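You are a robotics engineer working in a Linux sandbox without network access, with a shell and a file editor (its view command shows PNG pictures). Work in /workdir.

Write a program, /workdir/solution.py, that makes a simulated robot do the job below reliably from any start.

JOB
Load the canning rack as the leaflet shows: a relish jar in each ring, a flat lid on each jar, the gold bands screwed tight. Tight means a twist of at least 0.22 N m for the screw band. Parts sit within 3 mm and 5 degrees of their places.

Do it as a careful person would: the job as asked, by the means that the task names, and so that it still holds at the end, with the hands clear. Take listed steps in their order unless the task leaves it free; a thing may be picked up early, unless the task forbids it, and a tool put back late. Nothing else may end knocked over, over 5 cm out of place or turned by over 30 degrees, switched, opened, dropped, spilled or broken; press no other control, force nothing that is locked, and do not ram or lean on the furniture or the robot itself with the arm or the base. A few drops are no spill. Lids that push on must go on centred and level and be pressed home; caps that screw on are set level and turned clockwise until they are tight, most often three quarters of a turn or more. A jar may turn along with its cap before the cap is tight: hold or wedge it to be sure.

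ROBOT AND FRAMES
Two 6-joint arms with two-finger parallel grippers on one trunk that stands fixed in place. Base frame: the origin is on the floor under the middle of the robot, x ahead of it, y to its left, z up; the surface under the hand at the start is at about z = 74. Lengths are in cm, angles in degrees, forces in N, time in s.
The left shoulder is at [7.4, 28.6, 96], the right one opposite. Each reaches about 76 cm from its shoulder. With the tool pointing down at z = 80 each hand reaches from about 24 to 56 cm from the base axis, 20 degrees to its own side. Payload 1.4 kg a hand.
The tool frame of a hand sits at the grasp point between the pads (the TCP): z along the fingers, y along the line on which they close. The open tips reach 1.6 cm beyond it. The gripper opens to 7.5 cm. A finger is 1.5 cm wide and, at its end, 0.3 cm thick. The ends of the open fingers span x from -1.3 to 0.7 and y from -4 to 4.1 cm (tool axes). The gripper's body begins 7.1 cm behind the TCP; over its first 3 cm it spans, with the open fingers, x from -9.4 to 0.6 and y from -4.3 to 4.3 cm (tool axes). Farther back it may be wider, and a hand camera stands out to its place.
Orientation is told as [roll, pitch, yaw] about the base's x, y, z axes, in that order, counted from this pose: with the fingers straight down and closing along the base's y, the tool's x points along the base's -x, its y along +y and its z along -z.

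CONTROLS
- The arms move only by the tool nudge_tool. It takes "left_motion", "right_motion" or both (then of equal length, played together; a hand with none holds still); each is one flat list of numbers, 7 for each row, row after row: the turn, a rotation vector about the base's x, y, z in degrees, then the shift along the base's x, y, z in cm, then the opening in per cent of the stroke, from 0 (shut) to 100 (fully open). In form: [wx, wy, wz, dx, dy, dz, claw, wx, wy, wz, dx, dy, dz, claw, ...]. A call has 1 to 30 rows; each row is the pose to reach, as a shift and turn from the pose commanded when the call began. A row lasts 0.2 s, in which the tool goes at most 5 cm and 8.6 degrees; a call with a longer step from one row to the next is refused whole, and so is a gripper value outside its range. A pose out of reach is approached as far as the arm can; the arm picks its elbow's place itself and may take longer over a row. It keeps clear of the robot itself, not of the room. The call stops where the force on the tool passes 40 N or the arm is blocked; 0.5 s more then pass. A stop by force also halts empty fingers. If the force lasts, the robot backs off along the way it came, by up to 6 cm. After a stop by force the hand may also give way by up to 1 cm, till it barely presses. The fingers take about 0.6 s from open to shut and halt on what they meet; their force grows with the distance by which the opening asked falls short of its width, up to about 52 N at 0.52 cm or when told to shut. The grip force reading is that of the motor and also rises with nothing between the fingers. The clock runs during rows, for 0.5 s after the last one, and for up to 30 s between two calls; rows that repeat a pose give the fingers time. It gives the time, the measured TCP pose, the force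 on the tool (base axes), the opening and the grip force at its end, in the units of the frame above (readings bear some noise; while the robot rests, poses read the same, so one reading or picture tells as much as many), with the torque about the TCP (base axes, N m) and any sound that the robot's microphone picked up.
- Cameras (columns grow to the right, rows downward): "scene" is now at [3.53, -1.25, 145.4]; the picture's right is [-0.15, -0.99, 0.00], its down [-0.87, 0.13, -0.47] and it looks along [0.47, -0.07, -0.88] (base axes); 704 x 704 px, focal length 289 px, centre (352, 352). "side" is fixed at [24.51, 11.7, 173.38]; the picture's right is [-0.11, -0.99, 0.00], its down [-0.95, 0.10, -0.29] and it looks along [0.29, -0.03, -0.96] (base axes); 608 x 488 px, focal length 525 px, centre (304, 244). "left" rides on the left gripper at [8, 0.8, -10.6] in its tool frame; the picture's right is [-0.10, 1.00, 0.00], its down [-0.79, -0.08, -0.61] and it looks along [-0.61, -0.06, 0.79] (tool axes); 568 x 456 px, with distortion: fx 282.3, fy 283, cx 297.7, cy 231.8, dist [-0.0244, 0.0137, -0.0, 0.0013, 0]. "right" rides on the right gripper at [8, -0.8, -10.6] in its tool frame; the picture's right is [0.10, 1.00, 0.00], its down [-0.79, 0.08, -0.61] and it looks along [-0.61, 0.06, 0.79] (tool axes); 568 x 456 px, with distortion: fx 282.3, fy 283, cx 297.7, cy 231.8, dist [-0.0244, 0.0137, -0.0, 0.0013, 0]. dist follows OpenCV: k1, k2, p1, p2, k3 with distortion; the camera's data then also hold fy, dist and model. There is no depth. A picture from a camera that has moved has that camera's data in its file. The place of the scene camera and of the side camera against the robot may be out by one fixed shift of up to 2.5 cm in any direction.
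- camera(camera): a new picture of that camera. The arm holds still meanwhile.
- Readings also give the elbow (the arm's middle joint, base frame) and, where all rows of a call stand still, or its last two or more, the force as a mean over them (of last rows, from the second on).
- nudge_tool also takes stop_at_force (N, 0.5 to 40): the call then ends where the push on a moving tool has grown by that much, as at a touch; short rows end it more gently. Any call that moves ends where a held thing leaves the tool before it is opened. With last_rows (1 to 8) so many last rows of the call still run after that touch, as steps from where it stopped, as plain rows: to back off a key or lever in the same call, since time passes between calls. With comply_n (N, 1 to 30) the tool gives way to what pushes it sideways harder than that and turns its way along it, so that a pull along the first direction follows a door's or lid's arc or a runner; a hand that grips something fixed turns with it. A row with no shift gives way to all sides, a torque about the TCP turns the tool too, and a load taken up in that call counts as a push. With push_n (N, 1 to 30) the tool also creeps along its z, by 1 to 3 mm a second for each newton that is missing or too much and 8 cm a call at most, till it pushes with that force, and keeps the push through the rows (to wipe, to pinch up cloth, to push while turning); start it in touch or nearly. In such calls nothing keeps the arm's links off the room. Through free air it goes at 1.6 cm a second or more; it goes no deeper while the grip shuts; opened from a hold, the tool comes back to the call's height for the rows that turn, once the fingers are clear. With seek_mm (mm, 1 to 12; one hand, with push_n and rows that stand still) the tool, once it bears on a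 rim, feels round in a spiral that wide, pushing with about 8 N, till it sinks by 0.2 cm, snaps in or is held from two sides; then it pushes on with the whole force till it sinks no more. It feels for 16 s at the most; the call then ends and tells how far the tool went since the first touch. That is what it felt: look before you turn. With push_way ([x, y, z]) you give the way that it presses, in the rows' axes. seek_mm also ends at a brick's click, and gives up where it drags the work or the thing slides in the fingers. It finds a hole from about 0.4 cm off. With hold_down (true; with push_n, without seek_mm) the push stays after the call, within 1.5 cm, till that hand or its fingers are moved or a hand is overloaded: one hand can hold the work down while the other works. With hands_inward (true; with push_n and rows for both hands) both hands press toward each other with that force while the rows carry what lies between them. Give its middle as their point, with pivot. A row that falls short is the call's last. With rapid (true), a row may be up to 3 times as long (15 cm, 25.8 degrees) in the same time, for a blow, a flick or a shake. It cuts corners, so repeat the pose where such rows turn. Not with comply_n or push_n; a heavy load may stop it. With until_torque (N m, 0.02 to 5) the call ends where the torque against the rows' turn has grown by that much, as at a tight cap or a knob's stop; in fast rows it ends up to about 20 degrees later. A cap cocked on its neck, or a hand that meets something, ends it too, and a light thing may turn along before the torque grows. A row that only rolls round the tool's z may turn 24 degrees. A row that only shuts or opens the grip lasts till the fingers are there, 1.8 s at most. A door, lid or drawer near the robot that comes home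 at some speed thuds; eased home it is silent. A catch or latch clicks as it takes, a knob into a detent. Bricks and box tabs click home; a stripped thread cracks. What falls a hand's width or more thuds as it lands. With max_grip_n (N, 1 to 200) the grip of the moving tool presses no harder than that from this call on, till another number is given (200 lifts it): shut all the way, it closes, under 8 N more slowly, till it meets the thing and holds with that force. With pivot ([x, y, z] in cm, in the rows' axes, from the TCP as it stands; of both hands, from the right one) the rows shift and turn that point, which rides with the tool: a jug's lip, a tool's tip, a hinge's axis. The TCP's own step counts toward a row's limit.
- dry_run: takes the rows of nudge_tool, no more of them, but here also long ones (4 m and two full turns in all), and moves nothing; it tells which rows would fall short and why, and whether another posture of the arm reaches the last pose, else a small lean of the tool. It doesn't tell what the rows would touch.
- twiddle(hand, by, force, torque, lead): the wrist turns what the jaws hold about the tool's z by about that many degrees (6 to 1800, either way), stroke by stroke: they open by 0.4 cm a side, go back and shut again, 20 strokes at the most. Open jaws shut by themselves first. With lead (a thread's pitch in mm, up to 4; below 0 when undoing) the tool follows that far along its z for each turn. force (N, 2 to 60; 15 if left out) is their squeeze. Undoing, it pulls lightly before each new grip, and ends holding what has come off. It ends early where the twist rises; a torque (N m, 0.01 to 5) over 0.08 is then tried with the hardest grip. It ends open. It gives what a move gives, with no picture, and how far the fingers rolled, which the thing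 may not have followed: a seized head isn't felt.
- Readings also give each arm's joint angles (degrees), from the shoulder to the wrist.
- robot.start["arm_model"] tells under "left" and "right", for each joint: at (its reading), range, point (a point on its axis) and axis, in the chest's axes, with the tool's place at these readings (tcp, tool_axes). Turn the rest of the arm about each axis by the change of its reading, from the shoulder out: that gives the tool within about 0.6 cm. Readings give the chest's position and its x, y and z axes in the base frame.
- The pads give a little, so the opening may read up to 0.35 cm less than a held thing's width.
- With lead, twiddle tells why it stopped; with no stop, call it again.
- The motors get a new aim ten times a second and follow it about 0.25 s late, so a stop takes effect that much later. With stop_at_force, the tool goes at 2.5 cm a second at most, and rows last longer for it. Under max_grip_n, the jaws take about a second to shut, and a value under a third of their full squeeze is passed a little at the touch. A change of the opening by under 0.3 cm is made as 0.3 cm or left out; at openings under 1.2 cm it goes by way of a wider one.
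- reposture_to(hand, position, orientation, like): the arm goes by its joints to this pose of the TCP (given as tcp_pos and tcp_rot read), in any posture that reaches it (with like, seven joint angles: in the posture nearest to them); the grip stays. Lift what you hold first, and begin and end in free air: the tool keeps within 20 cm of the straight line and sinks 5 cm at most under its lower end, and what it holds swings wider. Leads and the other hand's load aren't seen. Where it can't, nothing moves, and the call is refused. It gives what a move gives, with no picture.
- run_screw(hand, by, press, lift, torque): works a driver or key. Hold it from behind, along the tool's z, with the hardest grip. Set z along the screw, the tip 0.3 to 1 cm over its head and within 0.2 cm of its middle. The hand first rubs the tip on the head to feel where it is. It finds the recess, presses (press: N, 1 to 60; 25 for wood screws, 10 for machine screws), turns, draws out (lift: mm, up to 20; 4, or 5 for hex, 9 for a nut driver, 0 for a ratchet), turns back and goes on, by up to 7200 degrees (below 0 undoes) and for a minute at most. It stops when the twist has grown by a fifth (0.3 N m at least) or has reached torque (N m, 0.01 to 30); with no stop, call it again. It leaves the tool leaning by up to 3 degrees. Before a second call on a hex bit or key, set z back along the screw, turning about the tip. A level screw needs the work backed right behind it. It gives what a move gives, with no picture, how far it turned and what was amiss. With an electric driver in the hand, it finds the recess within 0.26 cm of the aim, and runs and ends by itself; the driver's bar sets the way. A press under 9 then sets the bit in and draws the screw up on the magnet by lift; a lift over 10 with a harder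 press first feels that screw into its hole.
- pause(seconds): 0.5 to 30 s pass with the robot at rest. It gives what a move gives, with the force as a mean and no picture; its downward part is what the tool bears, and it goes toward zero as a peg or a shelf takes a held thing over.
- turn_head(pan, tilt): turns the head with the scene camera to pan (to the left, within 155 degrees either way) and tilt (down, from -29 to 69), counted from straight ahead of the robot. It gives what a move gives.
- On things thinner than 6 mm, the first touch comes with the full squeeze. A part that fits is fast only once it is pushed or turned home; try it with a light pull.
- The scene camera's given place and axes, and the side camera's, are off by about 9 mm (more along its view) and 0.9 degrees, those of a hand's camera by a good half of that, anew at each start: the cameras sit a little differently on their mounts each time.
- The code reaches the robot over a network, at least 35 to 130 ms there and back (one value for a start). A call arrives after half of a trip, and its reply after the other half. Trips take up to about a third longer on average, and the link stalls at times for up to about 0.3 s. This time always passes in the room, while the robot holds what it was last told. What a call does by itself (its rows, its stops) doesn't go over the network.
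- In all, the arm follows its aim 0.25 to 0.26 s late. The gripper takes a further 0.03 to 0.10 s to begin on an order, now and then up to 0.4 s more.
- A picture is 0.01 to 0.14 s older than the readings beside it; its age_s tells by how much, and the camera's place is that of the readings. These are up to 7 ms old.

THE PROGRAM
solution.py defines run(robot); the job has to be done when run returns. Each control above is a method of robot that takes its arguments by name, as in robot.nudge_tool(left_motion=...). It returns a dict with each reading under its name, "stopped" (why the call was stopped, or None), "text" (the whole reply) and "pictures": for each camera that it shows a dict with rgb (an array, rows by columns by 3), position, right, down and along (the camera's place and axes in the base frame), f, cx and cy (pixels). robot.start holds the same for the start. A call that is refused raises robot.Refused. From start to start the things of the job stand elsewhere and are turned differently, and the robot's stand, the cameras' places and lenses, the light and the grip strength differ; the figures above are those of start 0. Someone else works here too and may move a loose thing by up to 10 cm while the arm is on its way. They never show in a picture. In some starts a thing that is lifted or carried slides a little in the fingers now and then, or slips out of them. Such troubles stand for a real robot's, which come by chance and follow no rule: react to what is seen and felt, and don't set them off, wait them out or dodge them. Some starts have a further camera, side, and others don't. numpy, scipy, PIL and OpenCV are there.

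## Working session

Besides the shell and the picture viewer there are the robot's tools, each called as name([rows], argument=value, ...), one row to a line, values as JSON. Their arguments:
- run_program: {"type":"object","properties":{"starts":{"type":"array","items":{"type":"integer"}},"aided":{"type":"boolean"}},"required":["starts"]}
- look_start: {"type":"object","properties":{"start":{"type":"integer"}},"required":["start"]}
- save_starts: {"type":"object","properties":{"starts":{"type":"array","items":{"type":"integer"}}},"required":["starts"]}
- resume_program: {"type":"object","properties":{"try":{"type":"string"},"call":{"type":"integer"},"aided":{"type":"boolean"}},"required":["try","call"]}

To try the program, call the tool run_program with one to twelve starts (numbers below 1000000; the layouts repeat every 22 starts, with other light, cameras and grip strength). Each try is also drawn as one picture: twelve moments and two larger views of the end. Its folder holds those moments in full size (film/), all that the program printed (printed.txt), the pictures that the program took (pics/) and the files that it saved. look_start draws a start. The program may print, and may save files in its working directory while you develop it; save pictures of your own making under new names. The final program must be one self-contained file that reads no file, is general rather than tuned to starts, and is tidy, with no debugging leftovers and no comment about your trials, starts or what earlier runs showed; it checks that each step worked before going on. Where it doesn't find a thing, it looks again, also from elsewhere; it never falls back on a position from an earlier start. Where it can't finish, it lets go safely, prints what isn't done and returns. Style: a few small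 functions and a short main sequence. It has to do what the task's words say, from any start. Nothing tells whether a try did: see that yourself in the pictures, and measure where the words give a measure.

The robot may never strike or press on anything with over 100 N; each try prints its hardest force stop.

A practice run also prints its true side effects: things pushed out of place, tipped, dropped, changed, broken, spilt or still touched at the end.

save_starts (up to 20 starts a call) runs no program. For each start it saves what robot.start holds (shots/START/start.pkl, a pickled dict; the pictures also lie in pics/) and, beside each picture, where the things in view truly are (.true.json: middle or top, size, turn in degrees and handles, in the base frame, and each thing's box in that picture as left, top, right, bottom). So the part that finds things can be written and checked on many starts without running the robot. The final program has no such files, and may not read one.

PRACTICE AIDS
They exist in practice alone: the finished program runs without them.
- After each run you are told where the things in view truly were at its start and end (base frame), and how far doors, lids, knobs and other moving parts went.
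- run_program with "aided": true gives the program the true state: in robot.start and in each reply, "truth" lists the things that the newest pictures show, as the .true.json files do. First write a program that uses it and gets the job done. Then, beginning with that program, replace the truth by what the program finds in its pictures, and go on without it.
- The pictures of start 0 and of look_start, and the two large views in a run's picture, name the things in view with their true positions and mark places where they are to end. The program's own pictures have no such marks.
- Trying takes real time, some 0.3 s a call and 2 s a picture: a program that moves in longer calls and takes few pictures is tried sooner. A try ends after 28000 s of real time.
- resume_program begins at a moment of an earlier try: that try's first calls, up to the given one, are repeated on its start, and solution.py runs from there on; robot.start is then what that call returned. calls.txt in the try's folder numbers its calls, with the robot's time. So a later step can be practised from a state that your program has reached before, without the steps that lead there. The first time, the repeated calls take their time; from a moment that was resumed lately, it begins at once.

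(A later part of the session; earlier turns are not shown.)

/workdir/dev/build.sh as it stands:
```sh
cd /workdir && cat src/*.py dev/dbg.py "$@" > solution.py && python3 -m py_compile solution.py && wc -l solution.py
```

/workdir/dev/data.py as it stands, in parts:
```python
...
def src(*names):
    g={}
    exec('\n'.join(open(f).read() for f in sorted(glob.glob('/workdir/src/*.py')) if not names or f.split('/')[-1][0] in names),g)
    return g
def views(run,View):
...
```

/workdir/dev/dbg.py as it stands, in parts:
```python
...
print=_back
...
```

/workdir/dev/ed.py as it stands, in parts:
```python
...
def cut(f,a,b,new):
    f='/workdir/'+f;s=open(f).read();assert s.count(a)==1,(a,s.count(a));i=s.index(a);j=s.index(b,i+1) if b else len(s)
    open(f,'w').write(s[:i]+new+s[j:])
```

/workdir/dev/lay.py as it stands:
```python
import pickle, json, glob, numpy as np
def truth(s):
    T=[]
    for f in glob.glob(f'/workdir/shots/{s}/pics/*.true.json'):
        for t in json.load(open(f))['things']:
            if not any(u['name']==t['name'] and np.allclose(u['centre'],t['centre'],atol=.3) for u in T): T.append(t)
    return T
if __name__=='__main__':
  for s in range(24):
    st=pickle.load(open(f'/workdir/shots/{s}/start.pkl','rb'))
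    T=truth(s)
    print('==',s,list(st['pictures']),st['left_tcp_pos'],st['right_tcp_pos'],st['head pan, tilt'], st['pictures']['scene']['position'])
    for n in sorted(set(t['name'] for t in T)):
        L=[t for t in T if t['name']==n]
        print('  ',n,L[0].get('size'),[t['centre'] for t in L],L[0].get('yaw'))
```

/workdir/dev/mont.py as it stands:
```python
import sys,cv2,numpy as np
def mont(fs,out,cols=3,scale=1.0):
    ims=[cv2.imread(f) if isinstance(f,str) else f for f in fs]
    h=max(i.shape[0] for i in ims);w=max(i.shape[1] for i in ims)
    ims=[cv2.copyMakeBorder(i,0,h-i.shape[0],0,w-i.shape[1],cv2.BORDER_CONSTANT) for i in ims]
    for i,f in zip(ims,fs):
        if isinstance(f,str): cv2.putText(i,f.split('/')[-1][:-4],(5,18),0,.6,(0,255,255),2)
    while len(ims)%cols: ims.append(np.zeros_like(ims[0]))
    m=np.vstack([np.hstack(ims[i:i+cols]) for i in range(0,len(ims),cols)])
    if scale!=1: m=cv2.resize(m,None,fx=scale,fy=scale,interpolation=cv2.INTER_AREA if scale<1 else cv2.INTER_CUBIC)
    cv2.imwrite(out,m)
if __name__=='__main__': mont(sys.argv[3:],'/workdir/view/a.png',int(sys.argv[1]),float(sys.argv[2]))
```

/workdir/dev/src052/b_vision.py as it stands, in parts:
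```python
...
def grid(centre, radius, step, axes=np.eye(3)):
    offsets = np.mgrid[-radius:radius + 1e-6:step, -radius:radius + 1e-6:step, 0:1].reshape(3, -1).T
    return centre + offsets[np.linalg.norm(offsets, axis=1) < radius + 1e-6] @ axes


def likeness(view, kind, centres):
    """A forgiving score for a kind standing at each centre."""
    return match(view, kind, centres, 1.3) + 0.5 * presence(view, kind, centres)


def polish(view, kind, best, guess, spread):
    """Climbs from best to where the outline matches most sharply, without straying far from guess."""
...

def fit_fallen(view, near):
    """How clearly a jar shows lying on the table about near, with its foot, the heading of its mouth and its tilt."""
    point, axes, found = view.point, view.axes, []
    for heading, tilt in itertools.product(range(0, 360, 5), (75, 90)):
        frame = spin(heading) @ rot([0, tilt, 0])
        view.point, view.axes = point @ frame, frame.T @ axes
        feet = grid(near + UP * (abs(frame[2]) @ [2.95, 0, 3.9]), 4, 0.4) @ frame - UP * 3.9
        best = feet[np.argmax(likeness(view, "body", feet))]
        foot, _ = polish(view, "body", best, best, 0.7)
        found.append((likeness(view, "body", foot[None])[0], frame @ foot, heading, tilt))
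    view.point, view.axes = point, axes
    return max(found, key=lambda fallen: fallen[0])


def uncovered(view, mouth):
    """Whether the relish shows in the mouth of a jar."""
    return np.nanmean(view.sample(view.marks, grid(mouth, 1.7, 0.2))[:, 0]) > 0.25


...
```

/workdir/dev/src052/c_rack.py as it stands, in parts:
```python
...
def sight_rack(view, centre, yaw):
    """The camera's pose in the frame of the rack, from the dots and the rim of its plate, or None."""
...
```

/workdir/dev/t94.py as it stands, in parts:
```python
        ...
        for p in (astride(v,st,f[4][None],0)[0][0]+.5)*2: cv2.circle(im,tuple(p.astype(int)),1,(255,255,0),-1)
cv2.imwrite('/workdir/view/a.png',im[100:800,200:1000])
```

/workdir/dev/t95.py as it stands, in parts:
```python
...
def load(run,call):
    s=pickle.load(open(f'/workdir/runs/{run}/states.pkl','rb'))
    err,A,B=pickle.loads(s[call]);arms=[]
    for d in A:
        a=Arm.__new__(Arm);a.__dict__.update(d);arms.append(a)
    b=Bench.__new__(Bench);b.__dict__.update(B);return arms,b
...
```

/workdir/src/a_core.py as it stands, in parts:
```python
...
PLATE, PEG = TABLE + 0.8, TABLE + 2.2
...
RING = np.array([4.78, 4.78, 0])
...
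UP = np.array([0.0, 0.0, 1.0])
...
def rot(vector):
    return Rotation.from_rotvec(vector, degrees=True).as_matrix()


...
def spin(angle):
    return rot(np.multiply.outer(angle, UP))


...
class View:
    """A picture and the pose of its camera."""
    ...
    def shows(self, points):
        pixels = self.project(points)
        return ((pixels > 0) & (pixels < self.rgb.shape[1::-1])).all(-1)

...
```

```bash
cd /workdir; cat > dev/pm.py <<'E'
"""montage of a try's own pictures: pm.py RUN_startN cols scale name..."""
import sys,cv2,numpy as np,glob
run,cols,k=sys.argv[1],int(sys.argv[2]),float(sys.argv[3]);ims=[]
for n in sys.argv[4:]:
    f=glob.glob(f'/workdir/runs/{run}/pics/{int(n):03d}_*.png')[0];im=cv2.imread(f)
    if 'scene' in f: im=cv2.resize(im[170:400,190:476],(568,456),interpolation=cv2.INTER_CUBIC)
    im=cv2.resize(im,(int(568*k),int(456*k)),interpolation=cv2.INTER_AREA);im=np.clip(im*1.15,0,255).astype(np.uint8)
    cv2.putText(im,f.split('/')[-1][:-4],(3,16),0,.55,(0,255,255),1);ims.append(im)
while len(ims)%cols: ims.append(ims[0]*0)
cv2.imwrite('/workdir/view/a.png',np.vstack([np.hstack(ims[i:i+cols]) for i in range(0,len(ims),cols)]))
E
python3 dev/pm.py 052_start234 4 0.75 41 44 59 62 64 68 71 79 92 94 100 111
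```

```text
(no output)
```

View /workdir/view/a.png

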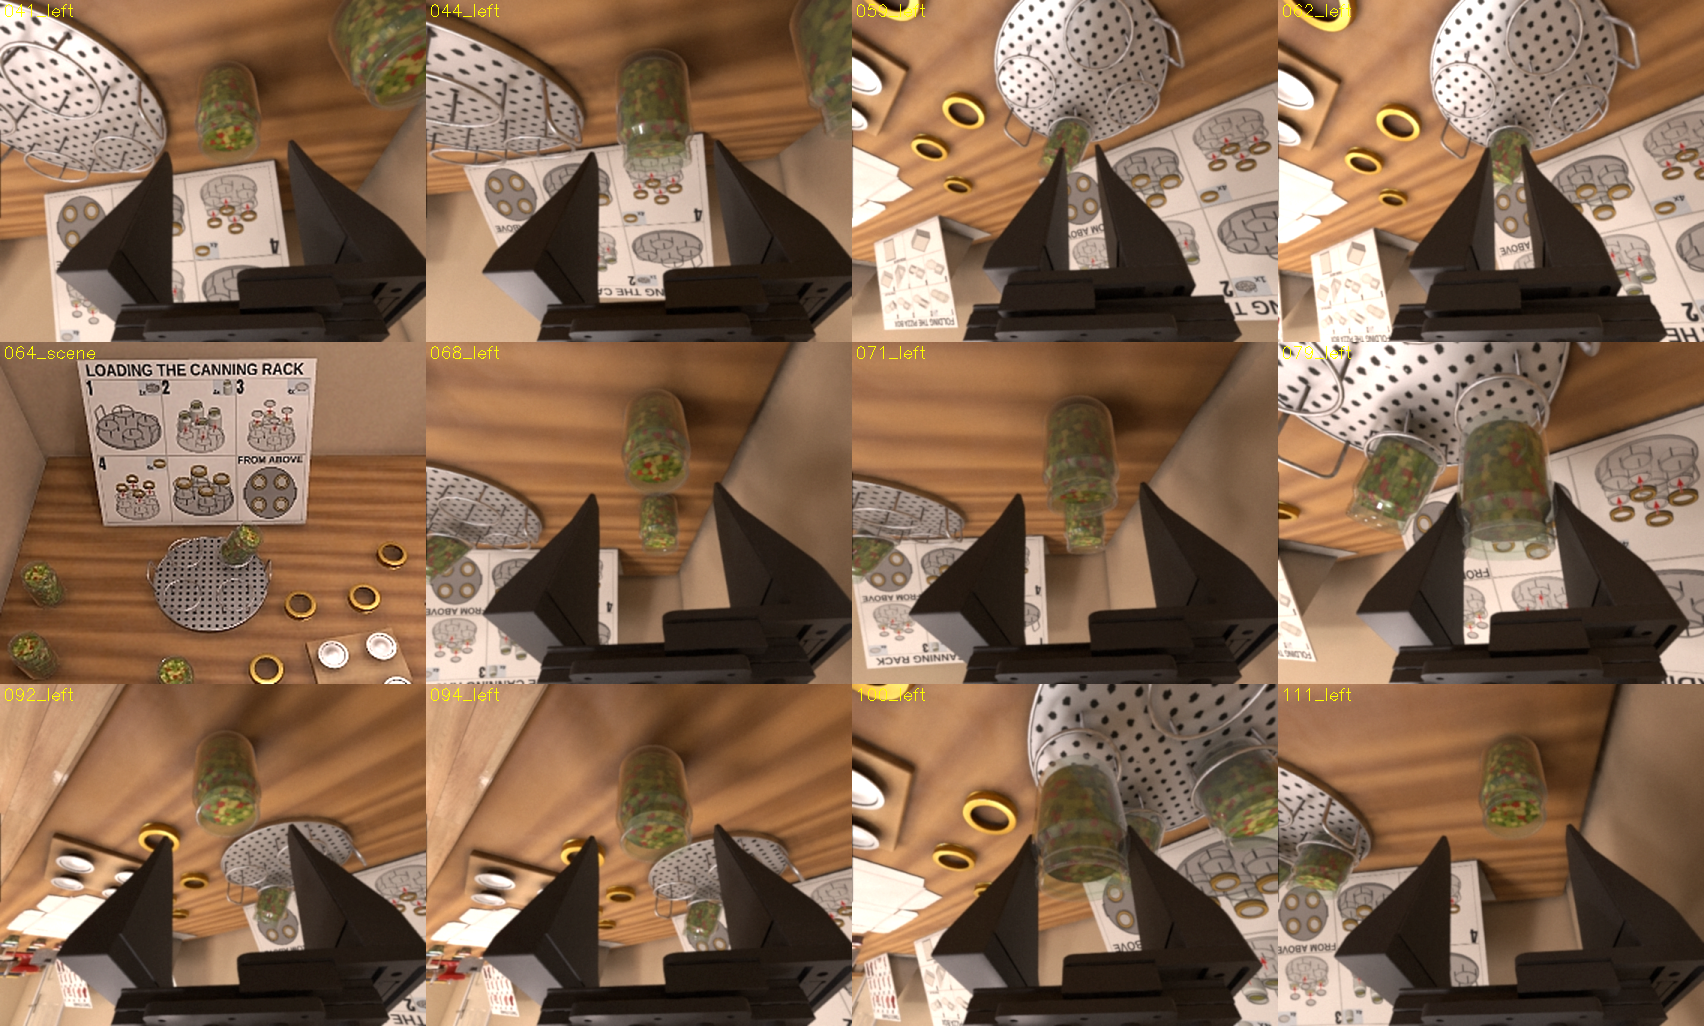

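```bash
cd /workdir; python3 - <<'E'
import glob,re,os
n=0
for d in sorted(glob.glob('runs/0*_start*')):
    f=d+'/printed.txt'
    if not os.path.exists(f): continue
    T=open(f,errors='ignore').read()
    calls=sum(1 for _ in open(d+'/calls.txt')) if os.path.exists(d+'/calls.txt') else 0
    if calls<400: continue
    n+=1
    if 'left the tool' in T:
        kinds=[]
        for m in re.finditer('left the tool',T):
            k=re.findall(r'NEXT (\w+)',T[:m.start()])
            kinds.append(k[-1] if k else '?')
        print(d[5:],calls,kinds,'not done' in T)
print(n)
E
cat dev/resume.py | head -30; cat dev/dbg.py | wc; python3 dev/pm.py 052_start234 4 0.75 141 146 148 173 175 220 234 236
```

```text
026_start7 565 ['?'] False
028_start7 475 ['?'] False
052_start234 687 ['?', '?'] True
95
# usage: resume.py RUN:CALL [RUN:CALL ...] [extra.py ...]
import sys,pickle,base64,zlib,subprocess
S=[]
for a in sys.argv[1:]:
    if ':' in a:
        run,call=a.split(':');s=pickle.load(open(f'/workdir/runs/{run}/states.pkl','rb'));print(list(s));S.append((int(call),pickle.loads(s[int(call)])))
open('/tmp/res.py','w').write(f"""
import base64,zlib
def prepare(head,arms):
    S=pickle.loads(zlib.decompress(base64.b64decode({base64.b64encode(zlib.compress(pickle.dumps(S)))!r})))
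    call,(head.error,A,B)=min(S,key=lambda s:sum(np.linalg.norm(a.read[0]-d['read'][0]) for a,d in zip(arms,s[1][1])))
    for a,d in zip(arms,A): a.__dict__.update(d)
    b=Bench.__new__(Bench);b.__dict__.update(B);CLOCK[1]=call;STATE.update(bench=b,head=head,arms=arms,call=call)
    if 'experiment' in globals(): experiment(head,arms,b)
    return b
"""+''.join(open(f).read() for f in sys.argv[1:] if ':' not in f))
subprocess.run('sh /workdir/dev/build.sh /tmp/res.py',shell=True)
    124     522    8620
```

View /workdir/view/a.png

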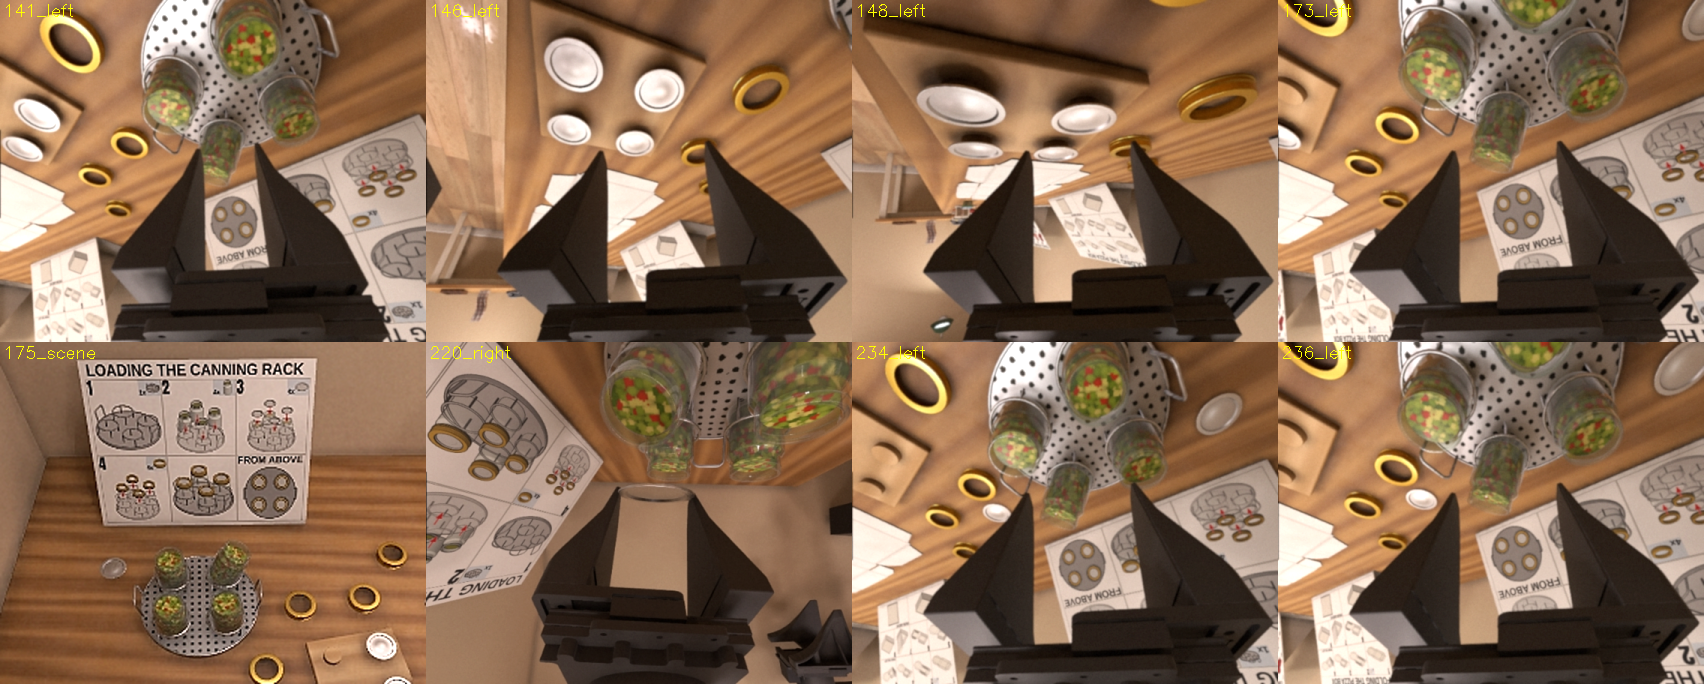

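```bash
cd /workdir/dev; cat data.py | head -40; cat ../runs/052_start234/pics/062_left.json | cut -c1-600; cat dbg.py | cut -c1-200 | head -130
```

```text
import sys,pickle,glob,cv2,numpy as np
sys.path.insert(0,'/workdir/dev')
from mont import mont
from lay import truth
np.set_printoptions(precision=2,suppress=True,linewidth=200)
def src(*names):
    g={}
    exec('\n'.join(open(f).read() for f in sorted(glob.glob('/workdir/src/*.py')) if not names or f.split('/')[-1][0] in names),g)
    return g
def views(run,View):
    out=[]
    for l in pickle.load(open(f'/workdir/runs/{run}/log.pkl','rb')):
        if 'view' in l:
            v=View.__new__(View);v.__dict__.update(l['view'])
            if not isinstance(v.rgb,np.ndarray): v.rgb=cv2.imdecode(np.frombuffer(v.rgb,np.uint8),1)
            v.rgb=v.rgb.astype(np.float32);l=dict(l,view=v);out.append(l)
    return out
{"position": [40.05, 12.51, 99.64], "right": [0.5681, 0.8228, -0.0129], "down": [0.543, -0.363, 0.7572], "along": [0.6184, -0.4372, -0.6531], "f": 282.3, "cx": 297.7, "cy": 231.8, "fy": 283.0, "dist": [-0.0244, 0.0137, -0.0, 0.0013, 0], "model": "radial", "age_s": 0.095}


import pickle, traceback, sys, time
np.set_printoptions(precision=2,suppress=True,linewidth=200)
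_f=open('out.txt','w');LOG=[];TRUTH=[];CLOCK=[0,0];KNOWN={};STATE={}
NAMES={'jar':'relish jar','lid':'flat lid','band':'screw band','rack':'canning rack'}
def log(*a): _print(f'{CLOCK[1]}',*a,file=_f,flush=True)
_print=print
class Spy:
    def __init__(s,robot): s.r=robot;s.start=robot.start;s.Refused=robot.Refused
    def __getattr__(s,n):
        def call(**k):
            r=getattr(s.r,n)(**k);CLOCK[1]+=1
            if 'time_s' in r: CLOCK[0]=r['time_s']
            if 'truth' in r and r['truth']: TRUTH[:]=r['truth']
            extra=[l for l in r['text'].split('\n') if l and not l.startswith(('left_','right_','time_s','chest','head','stops so far')) and 'joints allow' not in l and not('leant on' in l and STATE.u
            if n=='nudge_tool' and (r['stopped'] or extra): log('   !!',r['stopped'],*extra)
            return r
        return call
def keep(view,tag,**kw):
    d={k:v for k,v in view.__dict__.items() if k not in('marks','rgb','logs','edges')};d['rgb']=cv2.imencode('.png',view.rgb.astype(np.uint8))[1].tobytes()
    view.index=len(LOG);LOG.append(dict(tag=tag,view=d,truth=list(TRUTH),call=CLOCK[1],fits=[],**kw))
def dump():
    if sys.exc_info()[0]: traceback.print_exc(file=_f)
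    pickle.dump(LOG,open('log.pkl','wb'));pickle.dump(STATE.get('lags'),open('lags.pkl','wb'))
def true_of(kind,p,T=None):
    T=[t for t in (TRUTH if T is None else T) if t['name']==NAMES[kind]]
    if not T: return None
    t=dict(min(T,key=lambda t:np.linalg.norm(np.array(t['centre'])-UP*SIZE[kind][1]/2-p)));t['foot']=np.array(t['centre'])-UP*({'jar':3.9,'lid':.15,'band':.7,'rack':1.8}[kind]);return t
def ps(p): return f'{p.arm.name[0]}{"N" if p.grip is NECK else ""} p{p.pitch} h{p.heading:.0f} c{p.cost:.1f}' if p else None
def stack(ring):
    b=STATE['bench'];r=true_of('rack',UP);o=''
    if not r: return 'no rack'
    y=b.yaw+wrap(r['yaw']-b.yaw,90);c=r['foot']+spin(y+90*ring)@RING;base=c
    for k in KINDS:
        t=true_of(k,c+UP*SEAT[k])
        if t and span(t['foot'],c)<4: o+=f" {k} {t['foot']-base*[1,1,0]-UP*(PLATE+SEAT[k])} y{t['yaw']:.0f} t{t['tilt']}";base=t['foot'] if k=='jar' else base
    return o+f" rack {r['foot'][:2]} {r['yaw']:.0f}"
def hook(name,before=None,after=None,cls=None):
    f=getattr(cls,name) if cls else globals()[name]
    def g(*a,**k):
        if before: before(*a,**k)
        r=f(*a,**k)
        if after: after(r,*a,**k)
        return r
    setattr(cls,name,g) if cls else globals().__setitem__(name,g)
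def caller2(): return [f.name for f in traceback.extract_stack() if f.name not in('g','caller2','_fit','<genexpr>','refit')][-1]
def caller():
    return '/'.join([f.name for f in traceback.extract_stack() if f.name not in('g','caller','<lambda>','look','look_down','run','<listcomp>','<module>','load_next')][-1:])
hook('look',after=lambda v,a:keep(v,caller(),arm=a.name,load=a.load and a.load[:2],rack=STATE.get('bench') and (STATE['bench'].centre,STATE['bench'].yaw,list(STATE['bench'].held))),cls=Arm)
hook('look',after=lambda v,a:keep(v,'scene'),cls=Head)
def _fit(r,view,kind,guess,radius,doubt=.3):
    if hasattr(view,'index'): LOG[view.index]['fits'].append((kind,guess,radius,doubt,*r))
    if (doubt!=.03 or radius!=.8):
        t=true_of(kind.replace('body','jar').replace('closed','jar'),r[0]);caller2()!='find_load' and log(f'   fit#{view.index} {kind} moved {r[0]-guess} s{r[1]:.2f}',(f"err {r[0]-t['foot']} t{t['tilt
hook('fit',after=_fit)
def _sight(r,b,v):
    t=true_of('rack',UP);'bench' in STATE and log(f'   sight#{v.index}',bool(r),(f"err {b.centre-t['foot']} {wrap(b.yaw-t['yaw'],180):.1f}" if t else ''))
hook('sight',after=_sight,cls=Bench)
def _note(r,v,b,c):
    o='';STATE['notes']=STATE.get('notes',0)+1
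    if STATE['notes']>MAX_NOTES: raise SystemError('too many looks')
    for k in KINDS:
        for f in r[k]:
            t=true_of(k,f);o+=f' {k[0]}({f[0]:.0f},{f[1]:.0f})'+(f"{span(f,t['foot']):.1f}" if t else '?')
    log(f' note#{v.index}',o,[len(b.loose[k]) for k in KINDS])
hook('note_parts',after=_note)
hook('calibrate',after=lambda r,arms,c:log('cal',r[0],round(r[1]),r[2],*[a.mount for a in arms]))
def _prep(b,h,arms):
    STATE.update(bench=b,head=h,arms=arms);t=true_of('rack',UP);log('bench',b.centre,round(b.yaw),'head',h.error,t and (t['foot'],t['yaw']))
hook('prepare',after=_prep)
hook('next_move',after=lambda r,arms,b,k,s:log('NEXT',k,b.loose[k][r[0]],ps(r[1]),'ring',r[2]))
hook('plan_for',after=lambda r,*a:log(' plan',ps(r[0]),'->',ps(r[1])))
hook('shut',after=lambda r,a,g:log(f'   shut w{a.width} trim{a.trim[:3]}'))
hook('bring_over',after=lambda r,a,b,ring,ax:(STATE.update(ring=ring),log('   over: held',a.load[1],'target-ring',r-b.ring(ring))))
hook('lower',after=lambda r,a,f,g:a.load[0]=='jar' and log('   low',stack(STATE['ring'])))
for n in('seat_jar','seat_lid','seat_band'): hook(n,after=lambda r,a,b,ring,p:log(' SEATED',stack(ring)))
hook('swing',after=lambda r,a,f,g,p,s,e,**k:s>e and (log(f'   step {s-e:.0f} w{rotvec(a.pose[1]@a.goal[1].T)[2]:.1f} tw{a.twist}') if g is TURN else log(f'   swing {s-e:.0f} miss {a.pose[0]-a.goal[0]}
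hook('tighten',before=lambda b,ring,h,t:(STATE.update(ring=ring),log('TIGHTEN',ring,ps(h),ps(t))),after=lambda r,b,ring,h,t:log(' TIGHT',stack(ring)))
hook('face_band',after=lambda r,b,p,f:log('   faced',r-f))
hook('face_jar',after=lambda r,b,p,f:log('   faced',r-f))
hook('twist_band',after=lambda r,p,f:log('   stroke',r if r is None else round(r,2),p.arm.width,stack(STATE['ring'])))
hook('feel_for_neck',after=lambda x,a,f:log(f'   felt lag{lag(a):.2f} r0',stack(STATE['ring'])))
hook('uncovered',after=lambda r,v,m:log('   relish',np.nanmean(v.sample(v.marks,grid(m,1.7,.2))[:,0]).round(2)))
hook('way_to_slide',after=lambda r,arms,route:log('SLIDE',ps(r[0]),r[1],route[0].centre,round(route[0].yaw),'->',r[2][-1].centre,round(r[2][-1].yaw)))
hook('start_band',after=lambda r,a,*f:log(f'   started lag{lag(a):.2f}',stack(STATE['ring'])))
hook('line_up',before=lambda a,f,g:log(f'   line_up lag{lag(a):.2f}'),after=lambda r,a,f,g:log('   lined',stack(STATE['ring'])))
def _rg(top): return int(np.argmin([span(top,STATE['bench'].ring(i)) for i in range(4)]))
hook('shift_jar',before=lambda arms,b,t,s:log('CENTRE',_rg(t),s,stack(_rg(t))),after=lambda r,arms,b,t,s:log('  centred',stack(_rg(t))))
hook('view_rack',after=lambda v,a,b:log('  rings',b.held,*[np.array([likeness(v,k,grid(b.ring(i)+UP*SEAT[k],.8,.2)).max() for k in KINDS]) for i in range(4)]))
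hook('read_ring',after=lambda r,a,b,ring:log('READ',ring,r,stack(ring)))
hook('recover',after=lambda r,h,a,b:log('RECOVERED',b.held))
hook('free_spot',after=lambda r,*a:log(' SETDOWN',*r))
hook('fit_fallen',after=lambda r,v,n:log('FALLEN',n,r))
def _jars(): return [(t['centre'],t['tilt'],t['yaw']) for t in TRUTH if t['name']=='relish jar']
hook('stand_up',before=lambda *a:log('STANDUP',_jars()),after=lambda r,*a:log(' STOOD',_jars()))
hook('take_up',after=lambda r,*a:log(' take_up',ps(r)))
def _follow(r,a,path,**k):
    m=a.pose[0]-a.goal[0];STATE.setdefault('lags',[]).append((a.name,a.load and a.load[0],a.goal[0],m,a.trim.copy(),k,a.reply[a.name+'_wrist_force']))
    if np.linalg.norm(m)>1.5: log('   lag',m,a.load and a.load[0],k)
hook('follow',after=_follow,cls=Arm)
def _back(*a):
    if not sys.exc_info()[0]: return log('SAID',*a)
    log('TROUBLE',sys.exc_info()[1],'@',[f.name for f in traceback.extract_tb(sys.exc_info()[2]) if f.name!='g'][1:]);STATE['n']=STATE.get('n',0)+1
    if STATE['n']>MAX_TROUBLE: raise SystemError('too much trouble') from None
print=_back
MAX_TROUBLE=7;MAX_NOTES=80;SAVED={}
def _save(*a):
    h,arms,b=STATE['head'],STATE['arms'],STATE['bench']
    SAVED[CLOCK[1]]=pickle.dumps((h.error,[{k:v for k,v in a.__dict__.items() if k not in('robot','reply','sightings','load')} for a in arms],dict(b.__dict__,failures=[])));pickle.dump(SAVED,open('sta
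hook('load_next',before=_save);hook('centre_jars',before=_save);hook('tighten_next',before=_save)
_run=run
def run(robot):
    t0=time.time()
    try:
        robot=Spy(robot);_run(robot)
    except SystemError as e: log('GAVEUP',e)
    except Exception: traceback.print_exc(file=_f)
    finally:
        try:
            if 'head' in STATE:
                STATE['head'].look()
                for i in range(4): log('END',i,STATE['bench'].held[i],stack(i))
        finally: log('real',round(time.time()-t0));dump()
```

```bash
cd /workdir/dev; cat > t98.py <<'E'
from data import *
import json,time
globals().update(src())
def pic(run,n):
    f=glob.glob(f'/workdir/runs/{run}/pics/{n:03d}_*.png')[0];d=json.load(open(f[:-3]+'json'));d['rgb']=cv2.imread(f)[...,::-1];return View(d)
def leaning(view, near, radius, tilts):
    point, axes, found = view.point, view.axes, []
    for tilt in tilts:
      for heading in range(0, 360, 15) if tilt else [0]:
        frame = spin(heading) @ rot([0, tilt, 0])
        view.point, view.axes = point @ frame, frame.T @ axes
        feet = grid(near + UP * (abs(frame[2]) @ [2.95, 0, 3.9]), radius, 0.3) @ frame - UP * 3.9
        o=[]
        for kind in ('body','jar'):
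            best = feet[np.argmax(likeness(view, kind, feet))]
            foot, _ = polish(view, kind, best, best, 0.3)
            o.append((likeness(view, kind, foot[None])[0], frame @ (foot+UP*5.5), heading, tilt))
        found.append(o)
    view.point, view.axes = point, axes
    return found
if __name__=='__main__':
  for n,c in ((62,(53.3,5.5,-90)),(173,(48.4,7.4,-87)),(236,(48.4,7.4,-87)),(378,(48.4,7.4,-87)),(482,(48.4,7.4,-87))):
    v=pic('052_start234',n);centre=np.array([*c[:2],PLATE]);s=sight_rack(v,centre,c[2])
    if not s: print(n,'no');continue
    v.point,v.axes=centre+spin(c[2])@s[0],spin(c[2])@s[1]
    for i in range(4):
        ring=centre+spin(c[2]+90*i)@RING;t=time.time()
        if not v.shows(ring+UP*4): continue
        F=leaning(v,ring,1.5,(0,11,22));o=''
        for k in (0,1):
            for tilt in (0,11,22):
                b=max((f[k] for f in F if f[k][3]==tilt),key=lambda f:f[0]);o+=f' t{tilt}:{b[0]:.2f}'+(f' h{b[2]} {b[1]-ring}' if tilt==22 else '')
            o+=' |'
        print(n,i,o)
E
python3 t98.py
```

```text
62 0  t0:0.53 t11:0.57 t22:0.58 h135 [-0.7   0.49  6.26] | t0:0.48 t11:0.55 t22:0.52 h165 [-0.4  -0.33  6.2 ] |
62 1  t0:0.14 t11:0.15 t22:0.20 h180 [-2.38  0.15  6.12] | t0:0.10 t11:0.15 t22:0.18 h345 [ 0.68 -0.47  6.14] |
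62 2  t0:0.20 t11:0.29 t22:0.31 h150 [-1.49  0.48  6.36] | t0:0.15 t11:0.22 t22:0.26 h150 [-1.61  0.13  6.42] |
62 3  t0:0.15 t11:0.22 t22:0.33 h105 [-1.22  1.64  6.37] | t0:0.08 t11:0.14 t22:0.20 h75 [-0.14  1.36  6.35] |
173 0  t0:0.42 t11:0.61 t22:0.63 h285 [ 0.52 -1.57  6.38] | t0:0.41 t11:0.59 t22:0.66 h285 [ 0.54 -1.53  6.29] |
173 1  t0:0.53 t11:0.54 t22:0.55 h165 [-0.08  0.46  6.16] | t0:0.68 t11:0.65 t22:0.64 h180 [-0.46 -0.09  6.29] |
173 3  t0:0.64 t11:0.64 t22:0.70 h90 [0.31 0.51 6.4 ] | t0:0.63 t11:0.61 t22:0.66 h120 [-0.11  0.2   6.22] |
236 0  t0:0.43 t11:0.61 t22:0.63 h285 [ 0.55 -1.59  6.41] | t0:0.42 t11:0.59 t22:0.66 h285 [ 0.64 -1.56  6.2 ] |
236 1  t0:0.52 t11:0.54 t22:0.58 h180 [-0.83  0.1   6.09] | t0:0.66 t11:0.64 t22:0.64 h180 [-0.42 -0.05  6.32] |
236 3  t0:0.61 t11:0.64 t22:0.69 h90 [0.33 0.55 6.51] | t0:0.63 t11:0.62 t22:0.62 h105 [-0.08  0.24  6.22] |
378 0  t0:0.40 t11:0.59 t22:0.64 h285 [ 0.56 -1.56  6.34] | t0:0.41 t11:0.60 t22:0.67 h285 [ 0.57 -1.52  6.28] |
378 1  t0:0.55 t11:0.55 t22:0.56 h180 [-0.18  0.11  6.28] | t0:0.68 t11:0.67 t22:0.65 h180 [-0.52 -0.1   6.37] |
378 3  t0:0.63 t11:0.64 t22:0.71 h90 [0.35 0.55 6.53] | t0:0.63 t11:0.61 t22:0.66 h120 [-0.01  0.2   6.15] |
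482 0  t0:0.15 t11:0.20 t22:0.27 h165 [-1.61 -0.12  6.38] | t0:0.10 t11:0.21 t22:0.27 h285 [ 0.87 -1.73  5.97] |
482 1  t0:0.33 t11:0.38 t22:0.40 h0 [2.08 0.28 6.33] | t0:0.40 t11:0.42 t22:0.38 h0 [0.61 0.04 6.04] |
482 2  t0:0.62 t11:0.63 t22:0.62 h210 [-0.61 -0.48  6.  ] | t0:0.66 t11:0.63 t22:0.62 h195 [-1.05 -0.25  6.21] |
482 3  t0:0.63 t11:0.64 t22:0.64 h150 [-0.52  0.3   5.79] | t0:0.65 t11:0.63 t22:0.56 h165 [-1.02  0.2   6.23] |
```

```bash
cd /workdir/dev; cat > t99.py <<'E'
from t98 import *
def lean(view, ring, kind):
    point, axes, found = view.point, view.axes, []
    for tilt in (0,8,15,22):
      for heading in range(0, 360, 15) if tilt else [0]:
        frame = spin(heading) @ rot([0, tilt, 0])
        view.point, view.axes = point @ frame, frame.T @ axes
        middle = ring + spin(heading) @ [tilt*0.05,0,0] + UP * (abs(frame[2]) @ [2.95, 0, 3.9])
        feet = grid(middle, 0.45, 0.15) @ frame - UP * 3.9
        s=likeness(view, kind, feet)
        found.append((s.max(), frame @ (feet[np.argmax(s)]+UP*5.5), heading, tilt))
    view.point, view.axes = point, axes
    return found
for n,c in ((59,(53.3,5.5,-90)),(62,(53.3,5.5,-90)),(141,(48.4,7.4,-87)),(173,(48.4,7.4,-87)),(234,(48.4,7.4,-87)),(236,(48.4,7.4,-87)),(378,(48.4,7.4,-87)),(482,(48.4,7.4,-87))):
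    v=pic('052_start234',n);centre=np.array([*c[:2],PLATE]);s=sight_rack(v,centre,c[2])
    if not s: print(n,'no');continue
    v.point,v.axes=centre+spin(c[2])@s[0],spin(c[2])@s[1]
    for i in range(4):
        ring=centre+spin(c[2]+90*i)@RING;t=time.time()
        if not v.shows(ring+UP*4): continue
        o=''
        for k in ('jar',):
            F=lean(v,ring,k)
            for tilt in (0,8,15,22):
                b=max((f for f in F if f[3]==tilt),key=lambda f:f[0]);o+=f' t{tilt}:{b[0]:.2f}'+(f' h{b[2]} {b[1]-ring}' if tilt>=15 else '')
            o+=' |'
        print(n,i,o,round(time.time()-t,1))
E
python3 t99.py; python3 pm.py 052_start234 4 0.6 482 489 537 420
```

```text
59 0  t0:0.22 t8:0.31 t15:0.38 h240 [-0.28 -1.31  6.08] t22:0.49 h240 [-0.4  -1.47  6.2 ] | 1.1
59 1  t0:0.08 t8:0.12 t15:0.16 h330 [ 0.56 -0.58  6.08] t22:0.15 h330 [ 1.02 -0.85  6.2 ] | 1.0
59 2  t0:0.14 t8:0.19 t15:0.18 h150 [-1.31  0.28  6.08] t22:0.19 h135 [-1.2   0.75  6.2 ] | 0.8
59 3  t0:0.07 t8:0.11 t15:0.15 h75 [0.15 0.82 6.08] t22:0.19 h105 [-0.74  1.64  6.2 ] | 0.9
62 0  t0:0.29 t8:0.40 t15:0.47 h315 [ 1.12 -1.12  6.08] t22:0.44 h300 [ 1.   -1.32  6.2 ] | 1.0
62 1  t0:0.08 t8:0.13 t15:0.14 h315 [ 0.37 -0.82  6.08] t22:0.14 h345 [ 1.79 -0.74  6.2 ] | 0.8
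62 2  t0:0.13 t8:0.19 t15:0.19 h165 [-1.57  0.3   6.08] t22:0.24 h150 [-1.77  0.55  6.2 ] | 0.9
62 3  t0:0.08 t8:0.14 t15:0.16 h75 [0.   0.82 6.08] t22:0.20 h105 [-0.89  1.64  6.2 ] | 0.9
141 0  t0:0.34 t8:0.50 t15:0.60 h270 [ 0.45 -1.16  6.08] t22:0.60 h285 [ 0.74 -1.49  6.2 ] | 1.2
141 1  t0:0.63 t8:0.64 t15:0.56 h180 [-0.71  0.    6.08] t22:0.46 h180 [-1.7  0.3  6.2] | 0.9
141 2  t0:0.63 t8:0.66 t15:0.47 h150 [-0.56  0.58  6.08] t22:0.35 h0 [ 2.  -0.3  6.2] | 0.9
141 3  t0:0.64 t8:0.64 t15:0.52 h105 [-0.15  0.82  6.08] t22:0.49 h105 [-0.59  1.49  6.2 ] | 1.0
173 0  t0:0.31 t8:0.43 t15:0.61 h270 [ 0.3  -1.46  6.08] t22:0.65 h285 [ 0.59 -1.64  6.2 ] | 0.9
173 1  t0:0.68 t8:0.64 t15:0.56 h180 [-0.71  0.    6.08] t22:0.42 h0 [1.7 0.  6.2] | 0.9
173 3  t0:0.62 t8:0.60 t15:0.48 h120 [-0.28  0.71  6.08] t22:0.39 h300 [ 0.7  -1.17  6.2 ] | 0.8
234 0  t0:0.30 t8:0.43 t15:0.63 h270 [ 0.3  -1.46  6.08] t22:0.70 h285 [ 0.59 -1.64  6.2 ] | 0.9
234 1  t0:0.59 t8:0.61 t15:0.54 h165 [-0.67  0.3   6.08] t22:0.44 h165 [-1.19  0.44  6.2 ] | 0.9
234 2  t0:0.61 t8:0.64 t15:0.44 h285 [ 0.3  -0.67  6.08] t22:0.37 h315 [ 1.5 -0.9  6.2] | 0.9
234 3  t0:0.63 t8:0.64 t15:0.50 h105 [-0.15  0.82  6.08] t22:0.45 h105 [-0.59  1.34  6.2 ] | 0.9
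236 0  t0:0.30 t8:0.43 t15:0.61 h270 [ 0.3  -1.46  6.08] t22:0.65 h285 [ 0.74 -1.64  6.2 ] | 1.0
236 1  t0:0.66 t8:0.64 t15:0.56 h180 [-0.71  0.    6.08] t22:0.44 h180 [-1.55  0.    6.2 ] | 0.8
236 3  t0:0.62 t8:0.62 t15:0.47 h90 [-0.15  0.86  6.08] t22:0.38 h300 [ 0.85 -1.17  6.2 ] | 0.7
378 0  t0:0.28 t8:0.41 t15:0.62 h270 [ 0.3  -1.46  6.08] t22:0.67 h285 [ 0.59 -1.64  6.2 ] | 0.9
378 1  t0:0.68 t8:0.64 t15:0.54 h180 [-0.71  0.    6.08] t22:0.42 h0 [1.7 0.  6.2] | 0.8
378 3  t0:0.61 t8:0.60 t15:0.48 h90 [-0.15  0.86  6.08] t22:0.38 h300 [ 0.85 -1.17  6.2 ] | 0.8
482 0  t0:0.04 t8:0.12 t15:0.24 h285 [ 0.45 -1.42  6.08] t22:0.27 h285 [ 0.74 -1.79  6.2 ] | 0.9
482 1  t0:0.40 t8:0.38 t15:0.36 h210 [-0.71 -0.28  6.08] t22:0.35 h195 [-1.64 -0.29  6.2 ] | 0.8
482 2  t0:0.64 t8:0.62 t15:0.60 h210 [-0.71 -0.28  6.08] t22:0.53 h195 [-1.34 -0.29  6.2 ] | 0.8
482 3  t0:0.66 t8:0.61 t15:0.57 h165 [-0.67  0.3   6.08] t22:0.54 h165 [-1.19  0.44  6.2 ] | 0.8
```

View /workdir/view/a.png

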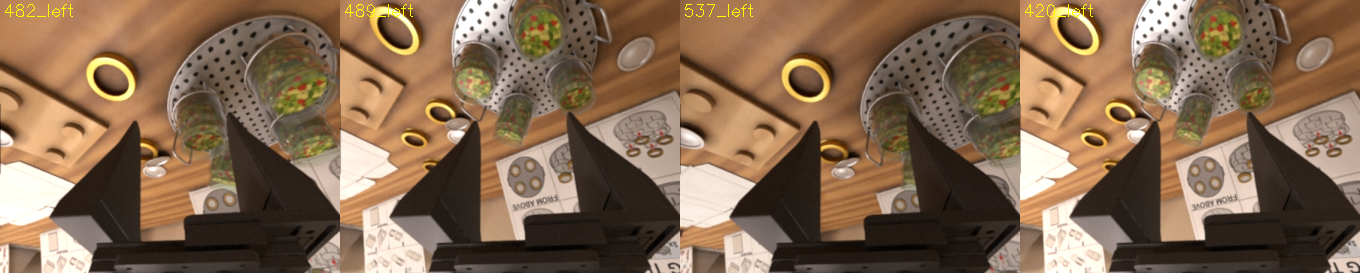

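```bash
cd /workdir/dev; python3 - <<'E'
from ed import *
cut('src/b_vision.py','def fit_fallen(view, near):','def uncovered(','''def fit_tipped(view, kind, near, radius, heading, tilt):
    """How clearly a jar shows tipped toward heading, its middle within radius of near; also its foot, heading and tilt."""
    point, axes, frame = view.point, view.axes, spin(heading) @ rot([0, tilt, 0])
    view.point, view.axes = point @ frame, frame.T @ axes
    feet = grid(near + UP * (abs(frame[2]) @ [2.95, 0, 3.9]), radius, radius / 10) @ frame - UP * 3.9
    best = feet[np.argmax(likeness(view, kind, feet))]
    foot, _ = polish(view, kind, best, best, radius / 6)
    score, = likeness(view, kind, foot[None])
    view.point, view.axes = point, axes
    return score, frame @ foot, heading, tilt


def fit_fallen(view, near):
    """The best such fit for a jar that lies on the table."""
    fits = [fit_tipped(view, "body", near, 4, heading, tilt) for heading in range(0, 360, 5) for tilt in (75, 90)]
    return max(fits, key=lambda found: found[0])


def leaning(view, ring):
    """How far from the middle of its ring the top of a jar stands that is wedged there aslant; None if none is."""
    fits = [fit_tipped(view, "jar", ring + spin(heading) @ [1, 0, 0], 0.45, heading, 20) for heading in range(0, 360, 15)]
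    score, foot, heading, _ = max(fits, key=lambda found: found[0])
    if score > max(0.42, fit_tipped(view, "jar", ring, 0.45, 0, 0)[0] + 0.1):
        return (foot - ring) * [1, 1, 0] + spin(heading) @ [2, 0, 0]


''')
E
cat > t100.py <<'E'
from t98 import *
def both(v,ring):
    fits=[fit_tipped(v,"jar",ring+spin(h)@[1,0,0],0.45,h,20) for h in range(0,360,15)]
    b=max(fits,key=lambda f:f[0]);return b[0],fit_tipped(v,"jar",ring,0.45,0,0)[0],b[2]
for n,c in ((59,(53.3,5.5,-90)),(62,(53.3,5.5,-90)),(141,(48.4,7.4,-87)),(173,(48.4,7.4,-87)),(234,(48.4,7.4,-87)),(420,(48.4,7.4,-87))):
    v=pic('052_start234',n);centre=np.array([*c[:2],PLATE]);s=sight_rack(v,centre,c[2])
    v.point,v.axes=centre+spin(c[2])@s[0],spin(c[2])@s[1];ring=centre+spin(c[2])@RING
    print(n,np.round(both(v,ring),2),leaning(v,ring))
R=[]
for d in sorted(glob.glob('/workdir/runs/04[5-9]_*')+glob.glob('/workdir/runs/050_*')):
    try: L=views(d.split('/')[-1],View)
    except Exception: continue
    k=0
    for l in L:
        if l['tag'] in('read_ring','view_rack') and l.get('rack'):
            c,y,held=l['rack']
            if min(held)>=3: continue
            v=l['view']
            for i in range(4):
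                ring=c+spin(y+90*i)@RING
                if v.shows(ring+UP*4) and v.shows(ring+UP*8): R.append((held[i],*both(v,ring),l['tag']=='read_ring',d[-12:],v.index,i))
for st in range(4):
    r=[x for x in R if x[0]==st]
    print(st,len(r),[(round(x[1],2),round(x[2],2),*x[4:]) for x in sorted(r,key=lambda x:-(x[1]-max(.32,x[2])))[:5]])
E
time python3 t100.py
```

```text
Traceback (most recent call last):
  File "/workdir/dev/t100.py", line 8, in <module>
    print(n,np.round(both(v,ring),2),leaning(v,ring))
                                     ~~~~~~~^^^^^^^^
TypeError: leaning() missing 2 required positional arguments: 'radius' and 'tilts'

real	0m4.069s
user	0m3.974s
sys	0m0.161s
```

```bash
cd /workdir/dev; sed -i 's/^from t98 import \*/from t98 import *\nglobals().update(src())/' t100.py; time python3 t100.py
```

```text
59 [  0.49   0.22 240.  ] [-0.38 -1.6   0.  ]
62 [  0.46   0.33 300.  ] [ 1.1  -1.45  0.  ]
141 [  0.59   0.36 285.  ] [ 0.71 -1.63  0.  ]
173 [  0.65   0.31 285.  ] [ 0.65 -1.6   0.  ]
234 [  0.67   0.32 285.  ] [ 0.66 -1.68  0.  ]
420 [  0.66   0.33 270.  ] [ 0.45 -1.67  0.  ]Traceback (most recent call last):
  File "/workdir/dev/t100.py", line 22, in <module>
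    if v.shows(ring+UP*4) and v.shows(ring+UP*8): R.append((held[i],*both(v,ring),l['tag']=='read_ring',d[-12:],v.index,i))
                                                                                                                ^^^^^^^
AttributeError: 'View' object has no attribute 'index'

real	0m32.589s
user	0m32.351s
sys	0m0.379s
```

```bash
cd /workdir/dev; sed -i 's/v.index,i))/L.index(l) if 0 else l["call"],i))/' t100.py; time python3 t100.py | tail -4
```

```text
Still running in the background as job /tmp/bash_jobs.1000/1b052dc11f6a (pid 18738).
```

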